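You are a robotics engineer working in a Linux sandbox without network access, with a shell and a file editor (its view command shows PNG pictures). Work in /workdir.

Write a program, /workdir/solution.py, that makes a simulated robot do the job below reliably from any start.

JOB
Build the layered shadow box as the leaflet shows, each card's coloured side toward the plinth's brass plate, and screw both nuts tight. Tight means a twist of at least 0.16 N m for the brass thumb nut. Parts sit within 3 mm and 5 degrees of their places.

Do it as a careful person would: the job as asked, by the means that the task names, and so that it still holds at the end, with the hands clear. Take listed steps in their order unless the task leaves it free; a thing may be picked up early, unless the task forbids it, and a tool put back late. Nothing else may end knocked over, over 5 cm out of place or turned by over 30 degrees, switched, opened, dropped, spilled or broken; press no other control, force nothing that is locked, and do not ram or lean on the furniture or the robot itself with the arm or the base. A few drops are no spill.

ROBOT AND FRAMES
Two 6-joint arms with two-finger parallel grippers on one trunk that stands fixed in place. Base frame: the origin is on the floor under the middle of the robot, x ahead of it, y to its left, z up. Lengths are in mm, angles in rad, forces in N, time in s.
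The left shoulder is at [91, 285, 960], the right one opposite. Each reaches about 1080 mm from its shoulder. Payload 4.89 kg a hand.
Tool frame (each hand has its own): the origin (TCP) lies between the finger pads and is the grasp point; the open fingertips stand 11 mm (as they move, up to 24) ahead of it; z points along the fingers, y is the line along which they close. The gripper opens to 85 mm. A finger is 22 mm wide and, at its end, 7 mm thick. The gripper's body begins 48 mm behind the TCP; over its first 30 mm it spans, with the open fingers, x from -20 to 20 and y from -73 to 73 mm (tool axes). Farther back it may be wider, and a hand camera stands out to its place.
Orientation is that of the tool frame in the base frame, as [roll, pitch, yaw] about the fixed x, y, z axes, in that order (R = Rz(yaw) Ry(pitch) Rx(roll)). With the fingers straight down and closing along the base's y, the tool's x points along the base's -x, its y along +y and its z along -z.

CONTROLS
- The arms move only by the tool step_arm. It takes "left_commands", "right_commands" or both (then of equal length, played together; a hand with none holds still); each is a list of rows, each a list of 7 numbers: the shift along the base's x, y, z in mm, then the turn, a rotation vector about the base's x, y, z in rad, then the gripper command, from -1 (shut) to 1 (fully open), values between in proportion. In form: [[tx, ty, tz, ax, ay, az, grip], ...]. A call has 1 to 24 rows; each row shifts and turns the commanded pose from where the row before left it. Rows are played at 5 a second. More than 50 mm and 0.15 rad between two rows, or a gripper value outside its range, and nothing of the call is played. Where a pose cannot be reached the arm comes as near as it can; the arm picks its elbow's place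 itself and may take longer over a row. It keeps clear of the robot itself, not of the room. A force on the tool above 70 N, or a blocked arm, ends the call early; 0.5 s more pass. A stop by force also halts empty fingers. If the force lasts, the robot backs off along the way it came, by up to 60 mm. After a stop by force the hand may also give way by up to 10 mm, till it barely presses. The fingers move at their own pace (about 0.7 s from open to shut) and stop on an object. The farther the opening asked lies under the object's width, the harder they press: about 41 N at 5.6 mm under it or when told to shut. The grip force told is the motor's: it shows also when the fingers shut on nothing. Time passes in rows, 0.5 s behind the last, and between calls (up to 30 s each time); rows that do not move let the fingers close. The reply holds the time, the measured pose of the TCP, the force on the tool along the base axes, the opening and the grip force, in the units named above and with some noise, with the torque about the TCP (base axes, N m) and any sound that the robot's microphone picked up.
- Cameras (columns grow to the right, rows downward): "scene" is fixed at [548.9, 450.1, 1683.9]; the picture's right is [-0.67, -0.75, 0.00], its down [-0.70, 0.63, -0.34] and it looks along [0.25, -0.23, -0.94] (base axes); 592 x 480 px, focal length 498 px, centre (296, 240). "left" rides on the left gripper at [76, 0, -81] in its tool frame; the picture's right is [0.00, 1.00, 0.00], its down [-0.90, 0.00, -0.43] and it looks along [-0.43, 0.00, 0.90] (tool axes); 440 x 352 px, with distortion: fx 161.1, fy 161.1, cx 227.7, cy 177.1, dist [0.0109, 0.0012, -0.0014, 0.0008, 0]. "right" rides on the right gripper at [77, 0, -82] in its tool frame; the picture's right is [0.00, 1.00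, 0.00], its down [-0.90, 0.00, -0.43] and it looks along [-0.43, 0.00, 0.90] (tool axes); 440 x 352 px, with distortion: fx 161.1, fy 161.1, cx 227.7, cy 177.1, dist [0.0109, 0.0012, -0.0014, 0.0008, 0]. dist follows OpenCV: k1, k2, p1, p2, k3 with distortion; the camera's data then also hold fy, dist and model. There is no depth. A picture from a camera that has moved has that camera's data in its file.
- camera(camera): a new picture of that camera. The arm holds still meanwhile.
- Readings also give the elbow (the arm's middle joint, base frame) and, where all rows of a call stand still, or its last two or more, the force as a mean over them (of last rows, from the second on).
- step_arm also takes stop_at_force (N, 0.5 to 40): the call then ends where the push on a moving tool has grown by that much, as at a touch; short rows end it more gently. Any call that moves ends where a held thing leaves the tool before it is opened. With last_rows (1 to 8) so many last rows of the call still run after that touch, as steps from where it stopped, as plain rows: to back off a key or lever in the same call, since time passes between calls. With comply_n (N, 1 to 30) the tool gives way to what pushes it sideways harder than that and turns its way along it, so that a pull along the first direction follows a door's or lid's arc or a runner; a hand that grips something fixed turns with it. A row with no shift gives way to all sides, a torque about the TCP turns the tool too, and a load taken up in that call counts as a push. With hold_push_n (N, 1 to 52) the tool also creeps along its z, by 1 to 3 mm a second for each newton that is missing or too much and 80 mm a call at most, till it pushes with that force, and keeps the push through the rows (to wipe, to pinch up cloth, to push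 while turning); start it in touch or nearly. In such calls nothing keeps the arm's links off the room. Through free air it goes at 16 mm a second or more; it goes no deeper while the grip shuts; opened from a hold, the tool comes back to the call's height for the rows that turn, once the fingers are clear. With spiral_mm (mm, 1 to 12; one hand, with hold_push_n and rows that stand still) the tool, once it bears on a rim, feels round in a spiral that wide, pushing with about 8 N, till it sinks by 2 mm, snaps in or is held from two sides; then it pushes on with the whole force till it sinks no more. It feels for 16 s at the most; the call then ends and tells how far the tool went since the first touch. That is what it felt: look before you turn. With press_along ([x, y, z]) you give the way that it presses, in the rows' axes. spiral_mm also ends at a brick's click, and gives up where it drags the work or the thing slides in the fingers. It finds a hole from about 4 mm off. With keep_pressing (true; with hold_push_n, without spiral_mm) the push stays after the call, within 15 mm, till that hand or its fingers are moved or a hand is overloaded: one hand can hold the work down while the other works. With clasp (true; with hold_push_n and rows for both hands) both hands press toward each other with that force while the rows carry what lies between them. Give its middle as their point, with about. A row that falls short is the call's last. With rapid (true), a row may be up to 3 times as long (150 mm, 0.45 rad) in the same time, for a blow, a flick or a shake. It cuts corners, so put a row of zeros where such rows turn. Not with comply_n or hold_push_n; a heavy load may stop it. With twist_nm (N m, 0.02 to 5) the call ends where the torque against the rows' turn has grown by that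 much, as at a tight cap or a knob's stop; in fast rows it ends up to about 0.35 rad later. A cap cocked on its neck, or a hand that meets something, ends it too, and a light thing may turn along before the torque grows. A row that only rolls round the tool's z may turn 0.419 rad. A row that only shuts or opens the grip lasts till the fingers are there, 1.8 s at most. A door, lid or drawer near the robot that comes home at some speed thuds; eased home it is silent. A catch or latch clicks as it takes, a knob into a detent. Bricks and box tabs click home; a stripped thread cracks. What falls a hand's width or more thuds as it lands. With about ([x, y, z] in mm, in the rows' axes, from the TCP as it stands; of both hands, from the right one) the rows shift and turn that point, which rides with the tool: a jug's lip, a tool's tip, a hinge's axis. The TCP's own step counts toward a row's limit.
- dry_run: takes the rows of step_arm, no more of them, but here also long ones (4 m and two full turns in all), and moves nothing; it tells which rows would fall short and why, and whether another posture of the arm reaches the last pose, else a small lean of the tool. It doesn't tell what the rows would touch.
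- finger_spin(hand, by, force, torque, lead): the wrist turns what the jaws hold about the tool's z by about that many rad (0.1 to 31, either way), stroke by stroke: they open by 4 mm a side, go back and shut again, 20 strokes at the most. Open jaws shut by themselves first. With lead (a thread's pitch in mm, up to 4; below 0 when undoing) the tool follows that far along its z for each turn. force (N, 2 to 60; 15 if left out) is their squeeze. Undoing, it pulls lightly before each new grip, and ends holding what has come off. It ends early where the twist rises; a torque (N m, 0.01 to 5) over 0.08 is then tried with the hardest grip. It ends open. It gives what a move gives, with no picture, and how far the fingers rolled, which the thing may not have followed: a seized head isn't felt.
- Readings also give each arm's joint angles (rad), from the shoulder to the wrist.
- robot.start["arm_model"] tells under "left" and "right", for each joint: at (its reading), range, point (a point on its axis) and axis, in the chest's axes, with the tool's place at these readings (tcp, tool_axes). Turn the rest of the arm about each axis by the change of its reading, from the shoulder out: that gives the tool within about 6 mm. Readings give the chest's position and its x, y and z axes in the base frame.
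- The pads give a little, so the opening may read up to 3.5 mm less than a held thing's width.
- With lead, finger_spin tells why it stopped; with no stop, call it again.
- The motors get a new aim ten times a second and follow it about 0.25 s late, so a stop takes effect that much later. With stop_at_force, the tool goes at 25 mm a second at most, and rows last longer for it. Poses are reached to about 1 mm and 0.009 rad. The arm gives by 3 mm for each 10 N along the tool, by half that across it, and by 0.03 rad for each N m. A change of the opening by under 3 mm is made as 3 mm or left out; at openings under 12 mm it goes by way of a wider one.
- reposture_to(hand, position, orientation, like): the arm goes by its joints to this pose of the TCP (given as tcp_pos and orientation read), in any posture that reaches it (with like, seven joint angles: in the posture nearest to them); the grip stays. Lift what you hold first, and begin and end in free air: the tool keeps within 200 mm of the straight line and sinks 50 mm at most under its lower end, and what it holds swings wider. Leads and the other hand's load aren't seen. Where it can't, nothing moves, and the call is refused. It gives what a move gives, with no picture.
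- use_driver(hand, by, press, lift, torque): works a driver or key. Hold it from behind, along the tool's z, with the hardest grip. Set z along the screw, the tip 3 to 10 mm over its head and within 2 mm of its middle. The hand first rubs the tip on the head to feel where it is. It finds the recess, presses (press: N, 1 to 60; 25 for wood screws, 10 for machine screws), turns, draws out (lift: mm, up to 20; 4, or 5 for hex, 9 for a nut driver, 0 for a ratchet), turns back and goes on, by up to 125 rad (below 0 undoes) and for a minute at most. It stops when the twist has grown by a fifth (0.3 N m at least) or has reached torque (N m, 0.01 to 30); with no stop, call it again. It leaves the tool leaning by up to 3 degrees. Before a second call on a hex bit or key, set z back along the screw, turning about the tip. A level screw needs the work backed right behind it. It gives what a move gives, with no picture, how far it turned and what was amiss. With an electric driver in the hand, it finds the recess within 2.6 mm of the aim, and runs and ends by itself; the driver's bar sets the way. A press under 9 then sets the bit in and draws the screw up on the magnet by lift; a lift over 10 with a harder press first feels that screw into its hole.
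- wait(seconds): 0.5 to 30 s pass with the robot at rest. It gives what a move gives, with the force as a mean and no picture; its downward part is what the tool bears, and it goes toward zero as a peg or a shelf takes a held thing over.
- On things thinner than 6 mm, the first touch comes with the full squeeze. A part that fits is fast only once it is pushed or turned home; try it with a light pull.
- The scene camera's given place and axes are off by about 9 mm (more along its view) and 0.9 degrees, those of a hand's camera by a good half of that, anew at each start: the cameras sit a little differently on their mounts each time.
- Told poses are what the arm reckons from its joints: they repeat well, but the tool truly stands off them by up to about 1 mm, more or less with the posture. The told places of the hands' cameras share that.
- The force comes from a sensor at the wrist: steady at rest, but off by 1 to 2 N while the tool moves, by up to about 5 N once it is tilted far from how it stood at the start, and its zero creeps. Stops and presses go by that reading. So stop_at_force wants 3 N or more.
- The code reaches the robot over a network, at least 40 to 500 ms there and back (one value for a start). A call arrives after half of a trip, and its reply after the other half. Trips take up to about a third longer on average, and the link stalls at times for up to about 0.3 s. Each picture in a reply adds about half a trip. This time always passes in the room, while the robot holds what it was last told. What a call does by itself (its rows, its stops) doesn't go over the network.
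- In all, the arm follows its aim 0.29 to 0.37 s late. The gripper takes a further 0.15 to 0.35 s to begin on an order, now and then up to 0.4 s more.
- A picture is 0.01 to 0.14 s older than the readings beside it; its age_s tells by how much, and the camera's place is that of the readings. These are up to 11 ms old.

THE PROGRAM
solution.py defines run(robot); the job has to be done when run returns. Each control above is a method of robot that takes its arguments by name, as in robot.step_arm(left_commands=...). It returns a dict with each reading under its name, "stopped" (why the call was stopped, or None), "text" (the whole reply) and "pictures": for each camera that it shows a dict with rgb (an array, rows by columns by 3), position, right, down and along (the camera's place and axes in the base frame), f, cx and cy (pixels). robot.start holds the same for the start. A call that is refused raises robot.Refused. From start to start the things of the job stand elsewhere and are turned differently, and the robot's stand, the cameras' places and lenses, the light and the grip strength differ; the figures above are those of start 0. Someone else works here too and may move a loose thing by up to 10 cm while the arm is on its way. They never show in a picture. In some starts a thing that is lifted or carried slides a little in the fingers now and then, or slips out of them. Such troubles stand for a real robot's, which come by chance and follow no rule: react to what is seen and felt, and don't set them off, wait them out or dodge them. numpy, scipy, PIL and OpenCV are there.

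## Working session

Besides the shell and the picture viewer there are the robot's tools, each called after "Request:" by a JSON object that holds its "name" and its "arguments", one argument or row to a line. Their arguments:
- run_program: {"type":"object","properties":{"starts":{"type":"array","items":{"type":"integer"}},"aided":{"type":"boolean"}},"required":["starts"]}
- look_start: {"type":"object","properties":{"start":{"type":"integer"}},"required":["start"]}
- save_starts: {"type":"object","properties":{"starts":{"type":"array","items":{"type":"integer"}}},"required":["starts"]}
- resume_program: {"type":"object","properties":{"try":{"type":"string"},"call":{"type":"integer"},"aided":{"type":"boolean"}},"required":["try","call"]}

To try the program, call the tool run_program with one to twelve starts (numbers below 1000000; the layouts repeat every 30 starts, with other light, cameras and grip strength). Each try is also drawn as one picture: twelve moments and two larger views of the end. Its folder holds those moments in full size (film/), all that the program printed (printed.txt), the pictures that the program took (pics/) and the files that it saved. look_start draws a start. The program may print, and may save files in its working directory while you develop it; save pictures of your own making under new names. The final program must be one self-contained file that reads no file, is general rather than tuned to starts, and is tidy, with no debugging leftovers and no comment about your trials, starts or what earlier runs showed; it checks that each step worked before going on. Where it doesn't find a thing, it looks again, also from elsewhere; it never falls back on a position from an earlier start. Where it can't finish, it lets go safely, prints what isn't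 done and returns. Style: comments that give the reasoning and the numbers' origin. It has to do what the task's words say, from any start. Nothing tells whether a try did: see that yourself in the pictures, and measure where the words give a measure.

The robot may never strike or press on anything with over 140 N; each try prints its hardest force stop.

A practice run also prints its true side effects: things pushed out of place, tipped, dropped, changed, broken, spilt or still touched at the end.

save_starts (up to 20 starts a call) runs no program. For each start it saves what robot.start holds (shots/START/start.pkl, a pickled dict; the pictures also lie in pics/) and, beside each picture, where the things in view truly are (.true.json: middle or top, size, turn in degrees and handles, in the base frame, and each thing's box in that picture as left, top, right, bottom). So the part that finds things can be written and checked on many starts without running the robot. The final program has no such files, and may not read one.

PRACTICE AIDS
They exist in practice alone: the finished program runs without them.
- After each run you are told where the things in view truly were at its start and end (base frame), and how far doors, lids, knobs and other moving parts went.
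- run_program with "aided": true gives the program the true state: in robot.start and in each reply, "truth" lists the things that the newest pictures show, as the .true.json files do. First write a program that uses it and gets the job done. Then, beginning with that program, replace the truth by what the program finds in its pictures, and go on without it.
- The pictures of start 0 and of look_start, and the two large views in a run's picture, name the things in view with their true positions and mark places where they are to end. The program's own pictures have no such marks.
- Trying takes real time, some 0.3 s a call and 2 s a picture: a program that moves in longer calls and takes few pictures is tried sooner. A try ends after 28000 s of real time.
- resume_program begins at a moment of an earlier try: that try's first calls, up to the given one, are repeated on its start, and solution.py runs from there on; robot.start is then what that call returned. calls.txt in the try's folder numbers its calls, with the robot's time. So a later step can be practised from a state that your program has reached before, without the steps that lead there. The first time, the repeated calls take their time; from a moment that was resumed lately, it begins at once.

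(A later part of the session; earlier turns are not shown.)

```bash
cd /workdir; awk '/DROP/{f=1} f{print}' runs/022_start223/log.txt | grep -v "confirm True\|check_load True" | cut -c1-175 | head -90
```

```text
DROP wall row 2 foot [700.4 203.6 832.9]
PRINT Looking for it, because the wall was dropped.
t=96 #10 match False wall [700.4 203.6 799.5] yaw -29.0 tilt 0.0 | err [-18.6  80.6   0.5] yaw 180.0 tilt 0 sup 0.77  (0s)
t=97 #11 match False wall [700.4 203.6 799.5] yaw -29.0 tilt 0.0 | err [15.4 51.6  0.5] yaw -5.0 tilt 0 sup 0.77  (0s)
t=100 #12 match True wall [684.9 150.2 799.7] yaw -4.4 tilt 2.2 | err [-0.1 -1.8  0.7] yaw -5.0 tilt 0 sup 0.59  (3s)
t=108 #14 match True wall [684.9 152.1 799.5] yaw -4.6 tilt 0.0 | err [-0.1  0.1  0.5] yaw -5.0 tilt 0 sup 0.77  (3s)
t=108 #14 find_again  wall [684.9 152.1 799.5] yaw -4.6 tilt 0.0 | err [-0.1  0.1  0.5] yaw -5.0 tilt 0 sup 0.77  (18s)
t=126 GRIP left wall top=False w=20 tip 0 at [ 0.  44.1 85. ] z [ -0.    0.1 -10. ] left [0.3 0.  0.3] opening 20.1 F [-0.5 -0.5 -0.4]
t=150 #17 calibrate_right  wall [656.3 292.1 982. ] yaw -130.4 tilt 0.7 | err [-0.7  0.1  0. ] yaw -131.0 tilt 1 sup 0.15  (4s)
t=150 #17 match True wall [655.7 290.7 982.7] yaw -130.8 tilt 0.3 | err [-1.3 -1.3  0.7] yaw -131.0 tilt 1 sup 0.57  (3s)
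t=150 #17 measure_hold  wall [655.7 290.7 982.7] yaw -130.8 tilt 0.3 | err [-1.3 -1.3  0.7] yaw -131.0 tilt 1 sup 0.57  (17s)
t=184 GRIP right wall top=False w=20 tip 0 at [ -0.  -38.1   8.5] z [ 0.9  6.7 -7.4] left [ 0.3 -0.2  0.2] opening 20.1 F [ 0.8 -1.9  1.7]
t=202 GRIP left wall top=True w=20.0 tip 0 at [ 0.   6.5 73.1] z [ 1.  -3.6 -9.3] left [-0.4 -0.7 -0.1] opening 20.1 F [-1.1 -0.8  0.7]
t=224 #19 calibrate_right  wall [678.1 273.3 996.6] yaw -130.2 tilt 20.0 | err [ 0.1 -0.7  1.6] yaw -130.0 tilt 20 sup 0.62  (4s)
t=224 #19 match True wall [676.6 273.8 996.2] yaw -131.7 tilt 20.0 | err [-1.4 -0.2  1.2] yaw -130.0 tilt 20 sup 0.55  (3s)
t=224 #19 measure_hold  wall [676.6 273.8 996.2] yaw -131.7 tilt 20.0 | err [-1.4 -0.2  1.2] yaw -130.0 tilt 20 sup 0.55  (15s)
   t=242.8 stopped: stopped in row 9 (left hand): the force on the tool changed by as much as was asked; the c tcp [841.6 387.2 970.6]
   spiral  [841.1 386.1 890.4]
t=254 #20 thread  wall [842.9 385.8 820.8] yaw -94.2 tilt 1.2 | err [  -1.1   -1.2 -135.2] yaw -94.0 tilt 1 sup 0.00  (40s)
t=257 #21 height_over_seat 0.7 wall [842.9 386.9 819.5] yaw -94.0 tilt 0.0 | err [-0.1  0.9  0.5] yaw -94.0 tilt 0 sup 0.69  (1s)
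   t=270.5 stopped: stopped in row 5 (left hand): the held thing left the tool; the commanded pose is now the  tcp [718.9 122.9 885.6]
PRINT Looking for it, because the wall slipped out of the fingers.
t=279 #24 find_again  wall [719.2 122.8 799.5] yaw 180.0 tilt 0.0 | err [ 0.2 -0.2  0.5] yaw -180.0 tilt 0 sup 0.75  (5s)
   t=301.1 stopped: stopped in row 9 (left hand): the force on the tool changed by as much as was asked; the c tcp [834.2 253.7 969.1]
t=316 #26 thread  wall [833.6 252.8 821.1] yaw 85.7 tilt 0.2 | err [  -9.4 -133.2    2.1] yaw -94.0 tilt 0 sup 0.00  (42s)
t=318 #27 height_over_seat 0.2 wall [833.8 252.7 819.5] yaw 85.8 tilt 0.0 | err [ 0.8 -0.3  0.5] yaw 86.0 tilt 0 sup 0.72  (1s)
t=324 #28 calibrate_right   sup 0.62  (2s)
DROP yellow card row 3 foot [739.8 482.8 925.5]
PRINT Looking for it, because the yellow card was dropped.
t=350 #29 match False yellow card [740.3 482.6 799. ] yaw -90.3 tilt 0.6 | err [-49.7  -4.4  -0. ] yaw -90.0 tilt 0 sup 0.74  (0s)
t=352 #30 match False yellow card [740.3 482.6 799. ] yaw -90.3 tilt 0.6 | err [-62.7  -2.4  33. ] yaw -90.0 tilt 90 sup 0.74  (0s)
t=354 #31 match True yellow card [803.2 484.2 767. ] yaw -90.4 tilt 90.7 | err [ 0.2 -0.8  1. ] yaw -90.0 tilt 90 sup 0.81  (3s)
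t=365 #33 match True yellow card [802.6 484.9 766.1] yaw -90.5 tilt 89.5 | err [-0.4 -0.1  0.1] yaw -90.0 tilt 90 sup 0.81  (2s)
t=365 #33 find_again  yellow card [802.6 484.9 766.1] yaw -90.5 tilt 89.5 | err [-0.4 -0.1  0.1] yaw -90.0 tilt 90 sup 0.81  (18s)
t=380 GRIP left yellow card top=False w=3 tip 47 at [56.5  0.  10.1] z [ 2.6  6.3 -7.3] left [-0.1  0.3 -1.2] opening 9.5 F [-0.7 -2.2  0.2]
t=399 #35 calibrate_right  yellow card [676.2 275.4 947.1] yaw 139.7 tilt 111.4 | err [0.2 1.4 0.1] yaw 138.0 tilt 112 sup 0.14  (4s)
t=399 #35 match True yellow card [677.  275.3 946.6] yaw 135.0 tilt 112.0 | err [ 1.   1.3 -0.4] yaw 138.0 tilt 112 sup 0.61  (3s)
t=399 #35 measure_hold  yellow card [677.  275.3 946.6] yaw 135.0 tilt 112.0 | err [ 1.   1.3 -0.4] yaw 138.0 tilt 112 sup 0.61  (14s)
t=428 GRIP right yellow card top=False w=3 tip 0 at [-43.2   0.   15.9] z [ 5.8  4.5 -6.8] left [-0.3 -0.3  0.7] opening 3.2 F [-0.6  1.2  1.6]
t=452 GRIP left yellow card top=True w=3.0 tip 0 at [22.4 -0.  81.1] z [-5.5 -4.4 -7.1] left [0.2 0.1 0.5] opening 2.7 F [1.  0.8 0.1]
t=482 #37 calibrate_right  yellow card [661.8 285.6 999. ] yaw -40.3 tilt 30.1 | err [-0.2  0.6  1. ] yaw -40.0 tilt 30 sup 0.63  (4s)
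t=482 #37 match True yellow card [662.5 286.5 997.2] yaw -41.7 tilt 29.7 | err [ 0.5  1.5 -0.8] yaw -40.0 tilt 30 sup 0.52  (3s)
t=482 #37 measure_hold  yellow card [662.5 286.5 997.2] yaw -41.7 tilt 29.7 | err [ 0.5  1.5 -0.8] yaw -40.0 tilt 30 sup 0.52  (14s)
t=520 #41 height_over_seat 0.1 yellow card [796.3 322.8 819. ] yaw 85.9 tilt 0.0 | err [ 0.3 -0.2  0. ] yaw 86.0 tilt 0 sup 0.69  (2s)
t=555 #46 height_over_seat -2.3 pink card [810.3 321.8 819. ] yaw 85.8 tilt 0.0 | err [ 0.3 -0.2  0. ] yaw 86.0 tilt 0 sup 0.81  (2s)
t=590 #51 height_over_seat 0.7 purple card [824.4 320.7 819. ] yaw 85.8 tilt 0.0 | err [ 0.4 -0.3  0. ] yaw 86.0 tilt 0 sup 0.73  (1s)
DROP blue card row 8 foot [876.7 172.4 883.3]
PRINT Looking for it, because the blue card was dropped.
t=618 #52 match False blue card [876.7 172.3 799. ] yaw -53.6 tilt 0.1 | err [-53.3  49.3  -0. ] yaw -90.0 tilt 0 sup 0.46  (0s)
t=620 #53 match False blue card [876.7 172.3 799. ] yaw -53.6 tilt 0.1 | err [-45.3  -2.7  30. ] yaw -70.0 tilt 90 sup 0.46  (0s)
t=625 #54 match True blue card [922.1 174.3 769.4] yaw -70.2 tilt 92.0 | err [ 0.1 -0.7  0.4] yaw -70.0 tilt 90 sup 0.63  (3s)
t=634 #56 match True blue card [921.7 174.2 768.7] yaw -70.2 tilt 88.4 | err [-0.3 -0.8 -0.3] yaw -70.0 tilt 90 sup 0.59  (3s)
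t=634 #56 find_again  blue card [921.7 174.2 768.7] yaw -70.2 tilt 88.4 | err [-0.3 -0.8 -0.3] yaw -70.0 tilt 90 sup 0.59  (20s)
t=656 GRIP left blue card top=False w=12.0 tip 0 at [-0.4  7.3 94. ] z [ 1.4 -3.  -9.4] left [ 0.   0.  -0.1] opening 12.1 F [ 0.2 -1.8  1.8]
t=680 #58 calibrate_right  blue card [ 649.7  283.5 1022.6] yaw -120.1 tilt 90.0 | err [-1.3 -1.5  0.6] yaw -120.0 tilt 92 sup 0.57  (3s)
t=680 #58 match True blue card [ 650.7  284.6 1023.5] yaw -120.2 tilt 92.9 | err [-0.3 -0.4  1.5] yaw -120.0 tilt 92 sup 0.56  (3s)
t=680 #58 measure_hold  blue card [ 650.7  284.6 1023.5] yaw -120.2 tilt 92.9 | err [-0.3 -0.4  1.5] yaw -120.0 tilt 92 sup 0.56  (33s)
t=709 GRIP right blue card top=False w=3 tip 0 at [48.2 -0.  24.3] z [ 4.3  5.2 -7.4] left [ 0.1 -0.5  0.5] opening 3.2 F [ 0.7 -1.2  0.9]
t=729 GRIP left blue card top=True w=3.0 tip 0 at [-17.6   0.   79.3] z [-2.1 -3.8 -9. ] left [0.1 0.2 0.7] opening 2.7 F [1.5 0.5 0.8]
t=744 #60 calibrate_right  blue card [708.3 250.  988.8] yaw -40.1 tilt 10.0 | err [-0.7  1.  -0.2] yaw -40.0 tilt 10 sup 0.53  (3s)
t=744 #60 match True blue card [709.5 249.1 990.7] yaw -40.2 tilt 9.9 | err [0.5 0.1 1.7] yaw -40.0 tilt 10 sup 0.67  (3s)
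t=744 #60 measure_hold  blue card [709.5 249.1 990.7] yaw -40.2 tilt 9.9 | err [0.5 0.1 1.7] yaw -40.0 tilt 10 sup 0.67  (14s)
t=780 #64 height_over_seat 0.5 blue card [838.5 319.7 819. ] yaw 85.9 tilt 0.0 | err [0.5 0.7 0. ] yaw 86.0 tilt 0 sup 0.67  (1s)
t=814 #69 height_over_seat 0.0 green card [852.  318.9 819. ] yaw 86.1 tilt 0.0 | err [-0.  -1.1  0. ] yaw 86.0 tilt 0 sup 0.56  (1s)
t=853 #74 height_over_seat 0.9 black card [866.3 318.  819. ] yaw 85.9 tilt 0.0 | err [0.3 0.  0. ] yaw 86.0 tilt 0 sup 0.47  (1s)
DROP clear pane row 22 foot [877.7 285.2 904.7]
PRINT Looking for it, because the clear pane was dropped.
t=884 #75 match False clear pane [877.6 285.  799. ] yaw 56.9 tilt 0.2 | err [ 15.6 162.   -0. ] yaw -90.0 tilt 0 sup 0.48  (0s)
t=886 #76 match False clear pane [877.6 285.  799. ] yaw 56.9 tilt 0.2 | err [-25.4 -37.   -9. ] yaw -19.0 tilt 90 sup 0.48  (0s)
t=888 #77 match True clear pane [901.5 318.3 810.6] yaw -28.4 tilt 93.4 | err [-1.5 -3.7  2.6] yaw -19.0 tilt 90 sup 0.57  (2s)
t=898 #79 match True clear pane [902.5 321.6 806.5] yaw -21.2 tilt 90.7 | err [-0.5 -0.4 -1.5] yaw -19.0 tilt 90 sup 0.59  (2s)
t=898 #79 find_again  clear pane [902.5 321.6 806.5] yaw -21.2 tilt 90.7 | err [-0.5 -0.4 -1.5] yaw -19.0 tilt 90 sup 0.59  (15s)
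t=912 GRIP left clear pane top=False w=3 tip 17 at [-48.    0.   79.6] z [  0.5  -0.1 -10. ] left [-1.2  0.8 -1.9] opening 5.6 F [ 1.8 -2.   2.7]
t=929 #81 calibrate_right  clear pane [667.  284.1 968.2] yaw 141.9 tilt 91.3 | err [-0.   0.1 -2.8] yaw 140.0 tilt 91 sup 0.15  (3s)
t=929 #81 match True clear pane [668.5 284.6 971.2] yaw -8.2 tilt 88.6 | err [1.5 0.6 0.2] yaw 140.0 tilt 91 sup 0.62  (2s)
t=929 #81 measure_hold  clear pane [668.5 284.6 971.2] yaw -8.2 tilt 88.6 | err [1.5 0.6 0.2] yaw 140.0 tilt 91 sup 0.62  (12s)
t=956 GRIP right clear pane top=False w=3 tip 0 at [-51.1   0.   13.8] z [ 1.6  6.7 -7.2] left [-0.1 -0.7  0.1] opening 3.2 F [-0.1 -2.   0.5]
t=977 GRIP left clear pane top=True w=3.0 tip 0 at [-52.4   0.   81.1] z [-2.3 -6.3 -7.4] left [-0.4 -0.6  0.6] opening 2.7 F [ 2.4 -0.7  1.3]
t=993 #83 calibrate_right  clear pane [ 736.6  224.4 1014.8] yaw -40.3 tilt 30.1 | err [ 0.6 -0.6  0.8] yaw 140.0 tilt 149 sup 0.55  (3s)
t=993 #83 match True clear pane [ 737.7  226.9 1013.3] yaw 139.4 tilt 149.5 | err [ 1.7  1.9 -0.7] yaw 140.0 tilt 149 sup 0.58  (2s)
t=993 #83 measure_hold  clear pane [ 737.7  226.9 1013.3] yaw 139.4 tilt 149.5 | err [ 1.7  1.9 -0.7] yaw 140.0 tilt 149 sup 0.58  (12s)
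t=1020 GRIP right clear pane top=False w=3 tip 0 at [-46.1   0.   72.4] z [ 1.1  4.8 -8.7] left [-0.2 -0.7  0.1] opening 3.2 F [-1.1 -0.8  0.2]
t=1039 GRIP left clear pane top=True w=3.0 tip 0 at [32.6 -0.  79.3] z [ 8.9 -0.4 -4.6] left [-0.5  0.   0.5] opening 2.7 F [-0.4 -4.1  0.4]
t=1057 #85 calibrate_right  clear pane [662.7 288.7 991.2] yaw -40.1 tilt 10.1 | err [ 0.7 -0.3 -0.8] yaw -40.0 tilt 10 sup 0.59  (3s)
t=1057 #85 match True clear pane [661.7 290.  992.5] yaw -40.5 tilt 9.7 | err [-0.3  1.   0.5] yaw -40.0 tilt 10 sup 0.58  (2s)
t=1057 #85 measure_hold  clear pane [661.7 290.  992.5] yaw -40.5 tilt 9.7 | err [-0.3  1.   0.5] yaw -40.0 tilt 10 sup 0.58  (13s)
t=1095 #89 height_over_seat 2.1 clear pane [880.3 317.  819. ] yaw 86.1 tilt 0.0 | err [ 0.3 -1.   0. ] yaw 86.0 tilt 0 sup 0.42  (1s)
t=1111 #89 press_home True clear pane [880.3 317.  819. ] yaw 86.1 tilt 0.0 | err [ 0.3 -1.   0. ] yaw 86.0 tilt 0 sup 0.00  (13s)
   t=1147.8 stopped: stopped in row 17 (left hand): the force on the tool changed by as much as was asked; the  tcp [841.6 320.9 929.5]
   spiral  [843.5 323.6 922.3]
```

```bash
cd /workdir; wc -l src/*; tail -70 runs/022_start223/log.txt | cut -c1-220
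```

```text
   460 src/a_base.py
   607 src/b_sight.py
   498 src/b_vision.py
   810 src/c_job.py
  2375 total
t=821 #70 confirm True black card [720.3 486.5 799. ] yaw -90.0 tilt 0.2 | err [ 0.3 -0.5 -0. ] yaw -90.0 tilt 0 sup 0.44  (0s)
t=840 #72 check_load True black card [865.6 316.2 934.7] yaw 85.8 tilt 0.5 | err [-0.4 -0.8  0.7] yaw 86.0 tilt 1 sup 0.65  (1s)
t=853 #74 height_over_seat 0.9 black card [866.3 318.  819. ] yaw 85.9 tilt 0.0 | err [0.3 0.  0. ] yaw 86.0 tilt 0 sup 0.47  (1s)
t=860 #75 confirm True clear pane [862.6 122.8 799. ] yaw -90.0 tilt 0.6 | err [ 0.6 -0.2 -0. ] yaw -90.0 tilt 0 sup 0.48  (0s)
DROP clear pane row 22 foot [877.7 285.2 904.7]
PRINT Looking for it, because the clear pane was dropped.
t=884 #75 match False clear pane [877.6 285.  799. ] yaw 56.9 tilt 0.2 | err [ 15.6 162.   -0. ] yaw -90.0 tilt 0 sup 0.48  (0s)
t=886 #76 match False clear pane [877.6 285.  799. ] yaw 56.9 tilt 0.2 | err [-25.4 -37.   -9. ] yaw -19.0 tilt 90 sup 0.48  (0s)
t=888 #77 match True clear pane [901.5 318.3 810.6] yaw -28.4 tilt 93.4 | err [-1.5 -3.7  2.6] yaw -19.0 tilt 90 sup 0.57  (2s)
t=898 #79 match True clear pane [902.5 321.6 806.5] yaw -21.2 tilt 90.7 | err [-0.5 -0.4 -1.5] yaw -19.0 tilt 90 sup 0.59  (2s)
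t=898 #79 find_again  clear pane [902.5 321.6 806.5] yaw -21.2 tilt 90.7 | err [-0.5 -0.4 -1.5] yaw -19.0 tilt 90 sup 0.59  (15s)
t=912 GRIP left clear pane top=False w=3 tip 17 at [-48.    0.   79.6] z [  0.5  -0.1 -10. ] left [-1.2  0.8 -1.9] opening 5.6 F [ 1.8 -2.   2.7]
t=929 #81 calibrate_right  clear pane [667.  284.1 968.2] yaw 141.9 tilt 91.3 | err [-0.   0.1 -2.8] yaw 140.0 tilt 91 sup 0.15  (3s)
t=929 #81 match True clear pane [668.5 284.6 971.2] yaw -8.2 tilt 88.6 | err [1.5 0.6 0.2] yaw 140.0 tilt 91 sup 0.62  (2s)
t=929 #81 measure_hold  clear pane [668.5 284.6 971.2] yaw -8.2 tilt 88.6 | err [1.5 0.6 0.2] yaw 140.0 tilt 91 sup 0.62  (12s)
t=956 GRIP right clear pane top=False w=3 tip 0 at [-51.1   0.   13.8] z [ 1.6  6.7 -7.2] left [-0.1 -0.7  0.1] opening 3.2 F [-0.1 -2.   0.5]
t=977 GRIP left clear pane top=True w=3.0 tip 0 at [-52.4   0.   81.1] z [-2.3 -6.3 -7.4] left [-0.4 -0.6  0.6] opening 2.7 F [ 2.4 -0.7  1.3]
t=993 #83 calibrate_right  clear pane [ 736.6  224.4 1014.8] yaw -40.3 tilt 30.1 | err [ 0.6 -0.6  0.8] yaw 140.0 tilt 149 sup 0.55  (3s)
t=993 #83 match True clear pane [ 737.7  226.9 1013.3] yaw 139.4 tilt 149.5 | err [ 1.7  1.9 -0.7] yaw 140.0 tilt 149 sup 0.58  (2s)
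t=993 #83 measure_hold  clear pane [ 737.7  226.9 1013.3] yaw 139.4 tilt 149.5 | err [ 1.7  1.9 -0.7] yaw 140.0 tilt 149 sup 0.58  (12s)
t=1020 GRIP right clear pane top=False w=3 tip 0 at [-46.1   0.   72.4] z [ 1.1  4.8 -8.7] left [-0.2 -0.7  0.1] opening 3.2 F [-1.1 -0.8  0.2]
t=1039 GRIP left clear pane top=True w=3.0 tip 0 at [32.6 -0.  79.3] z [ 8.9 -0.4 -4.6] left [-0.5  0.   0.5] opening 2.7 F [-0.4 -4.1  0.4]
t=1057 #85 calibrate_right  clear pane [662.7 288.7 991.2] yaw -40.1 tilt 10.1 | err [ 0.7 -0.3 -0.8] yaw -40.0 tilt 10 sup 0.59  (3s)
t=1057 #85 match True clear pane [661.7 290.  992.5] yaw -40.5 tilt 9.7 | err [-0.3  1.   0.5] yaw -40.0 tilt 10 sup 0.58  (2s)
t=1057 #85 measure_hold  clear pane [661.7 290.  992.5] yaw -40.5 tilt 9.7 | err [-0.3  1.   0.5] yaw -40.0 tilt 10 sup 0.58  (13s)
t=1082 #87 check_load True clear pane [880.  318.1 934.6] yaw 86.3 tilt 0.8 | err [-0.  -0.9  0.6] yaw 86.0 tilt 2 sup 0.42  (6s)
t=1095 #89 height_over_seat 2.1 clear pane [880.3 317.  819. ] yaw 86.1 tilt 0.0 | err [ 0.3 -1.   0. ] yaw 86.0 tilt 0 sup 0.42  (1s)
t=1111 #89 press_home True clear pane [880.3 317.  819. ] yaw 86.1 tilt 0.0 | err [ 0.3 -1.   0. ] yaw 86.0 tilt 0 sup 0.00  (13s)
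t=1122 #90 confirm True roof [694.1 304.6 768. ] yaw 90.0 tilt 0.0 | err [ 0.1 -0.4 -0. ] yaw -90.0 tilt 0 sup 0.80  (1s)
t=1142 #92 check_load True roof [838.9 319.3 925.1] yaw 86.2 tilt 0.1 | err [-0.1 -0.7  0.1] yaw -94.0 tilt 0 sup 0.56  (6s)
   t=1147.8 stopped: stopped in row 17 (left hand): the force on the tool changed by as much as was asked; the  tcp [841.6 320.9 929.5]
   spiral  [843.5 323.6 922.3]
   t=1155.8 stopped: stopped in row 3 (left hand): it sank and bears again, or is held from two sides; the comm tcp [843.5 323.6 922.3]
   t=1157.2 stopped: stopped in row 5 (left hand): the force on the tool changed by as much as was asked; the c tcp [843.5 323.7 921.9]
   spiral  [841.8 328.1 916.3]
   t=1168.4 stopped: stopped in row 3 (left hand): it sank and bears again, or is held from two sides; the comm tcp [841.8 328.1 916.3]
   t=1169.7 stopped: stopped in row 4 (left hand): the force on the tool changed by as much as was asked; the c tcp [841.8 328.1 915.9]
t=1170 #92 thread  roof [841.7 327.7 896.1] yaw 87.3 tilt 1.1 | err [  2.7   7.7 -28.9] yaw -94.0 tilt 0 sup 0.00  (65s)
t=1172 #94 height_over_seat inf roof [841.5 327.4 889. ] yaw 86.1 tilt 0.0 | err [  0.5   1.4 -10. ] yaw -93.0 tilt 8 sup 0.25  (1s)
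   t=1177.9 stopped: stopped in row 16 (left hand): the force on the tool changed by as much as was asked; the  tcp [841.7 327.5 942. ]
t=1179 #94 press_home False roof [841.5 327.4 899. ] yaw 86.1 tilt 0.0 | err [0.5 1.4 0. ] yaw -93.0 tilt 8 sup 0.00  (6s)
PRINT Trying again, because the roof does not sit in its place.
t=1182 #96 height_over_seat 8.8 roof [840.5 324.5 889. ] yaw 85.0 tilt 0.0 | err [ -0.5  -1.5 -10. ] yaw -93.0 tilt 8 sup 0.30  (1s)
   t=1188.0 stopped: stopped in row 16 (left hand): the force on the tool changed by as much as was asked; the  tcp [840.2 324.8 942.2]
t=1190 #96 press_home False roof [840.5 324.5 899.2] yaw 85.0 tilt 0.0 | err [-0.5 -1.5  0.2] yaw -93.0 tilt 8 sup 0.00  (7s)
t=1199 GRIP left roof top=True w=12.0 tip 0 at [ 0.   0.  15.2] z [  0.   0. -10.] left [ 0.6 -0.3  0.4] opening 12.1 F [ 0.4 -0.7  1.1]
t=1221 #98 calibrate_right  roof [ 690.3  264.4 1019.4] yaw 0.0 tilt 0.3 | err [-1.7 -0.6 -0.6] yaw -180.0 tilt 8 sup 0.45  (3s)
t=1221 #98 match True roof [690.3 266.5 992.1] yaw -0.1 tilt 172.1 | err [ -1.7   1.5 -27.9] yaw -180.0 tilt 8 sup 0.61  (4s)
t=1221 #98 measure_hold  roof [690.3 266.5 992.1] yaw -0.1 tilt 172.1 | err [ -1.7   1.5 -27.9] yaw -180.0 tilt 8 sup 0.61  (15s)
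t=1251 GRIP right roof top=False w=8.0 tip 0 at [ 72.2 -28.8   4. ] z [ 6.2  7.5 -2.5] left [ 0.2 -0.3 -0.6] opening 8.0 F [ 1.6 -3.7  2.2]
t=1280 GRIP left roof top=True w=12.0 tip 0 at [-1.9  0.  15.4] z [-4.  -5.3 -7.5] left [-0.4  0.4 -0.3] opening 0.0 F [1.8 0.1 0.3]
PRINT Trying again, because the fingers closed to 0.0 mm on the roof.
t=1300 GRIP left roof top=True w=12.0 tip 0 at [-1.9  0.  15.4] z [ 0.1 -5.1 -8.6] left [ 0.1  0.3 -0.2] opening 0.0 F [ 2.4 -0.9  0.7]
PRINT Trying again, because the fingers closed to 0.0 mm on the roof.
t=1323 GRIP left roof top=True w=12.0 tip 0 at [ 0.   0.  15.2] z [-3.1 -2.8 -9.1] left [-0.5  0.2 -0.6] opening 0.0 F [ 1.4 -0.4  0.2]
PRINT Trying again, because the fingers closed to 0.0 mm on the roof.
t=1347 GRIP left roof top=True w=12.0 tip 0 at [ 0.   0.  15.2] z [ 7.6 -3.3 -5.6] left [-0.8 -0.4 -0.4] opening 0.0 F [ 0.5 -4.5  0.6]
PRINT Trying again, because the fingers closed to 0.0 mm on the roof.
t=1373 GRIP left roof top=True w=12.0 tip 0 at [-1.9  0.  15.4] z [-2.5 -5.3 -8.1] left [ 0.6 -0.2  0.7] opening 0.0 F [ 2.3 -0.4 -0.2]
PRINT Trying again, because the fingers closed to 0.0 mm on the roof.
t=1396 GRIP left roof top=True w=12.0 tip 0 at [-1.9  0.  15.4] z [-3.6 -4.8 -8. ] left [ 0.4 -0.5 -0.2] opening 0.0 F [2.8 0.4 1. ]
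PRINT Trying again, because the fingers closed to 0.0 mm on the roof.
t=1418 GRIP left roof top=True w=12.0 tip 0 at [-1.9  0.  15.4] z [-2.8 -4.  -8.7] left [-1.1  0.4  0.2] opening 0.0 F [ 1.6 -0.4  0.8]
PRINT Trying again, because the fingers closed to 0.0 mm on the roof.
t=1441 GRIP left roof top=True w=12.0 tip 0 at [-1.9  0.  15.4] z [-1.  -4.6 -8.8] left [-0.5 -0.2 -0.6] opening 0.0 F [ 2.4 -0.8  0.6]
PRINT Trying again, because the fingers closed to 0.0 mm on the roof.
t=1465 GRIP left roof top=True w=12.0 tip 0 at [ 0.   0.  15.2] z [-1.5 -5.4 -8.3] left [ 0.2 -0.3 -0.1] opening 0.0 F [2.2 0.  0.5]
PRINT Trying again, because the fingers closed to 0.0 mm on the roof.
PRINT Stopped, because ten attempts with the roof have failed. Not fitted: roof, nut, nut.
   t=1476.5 stopped: stopped in row 13 (right hand): the force on the tool changed by as much as was asked; the tcp [609.2  73.4 802.3]
```

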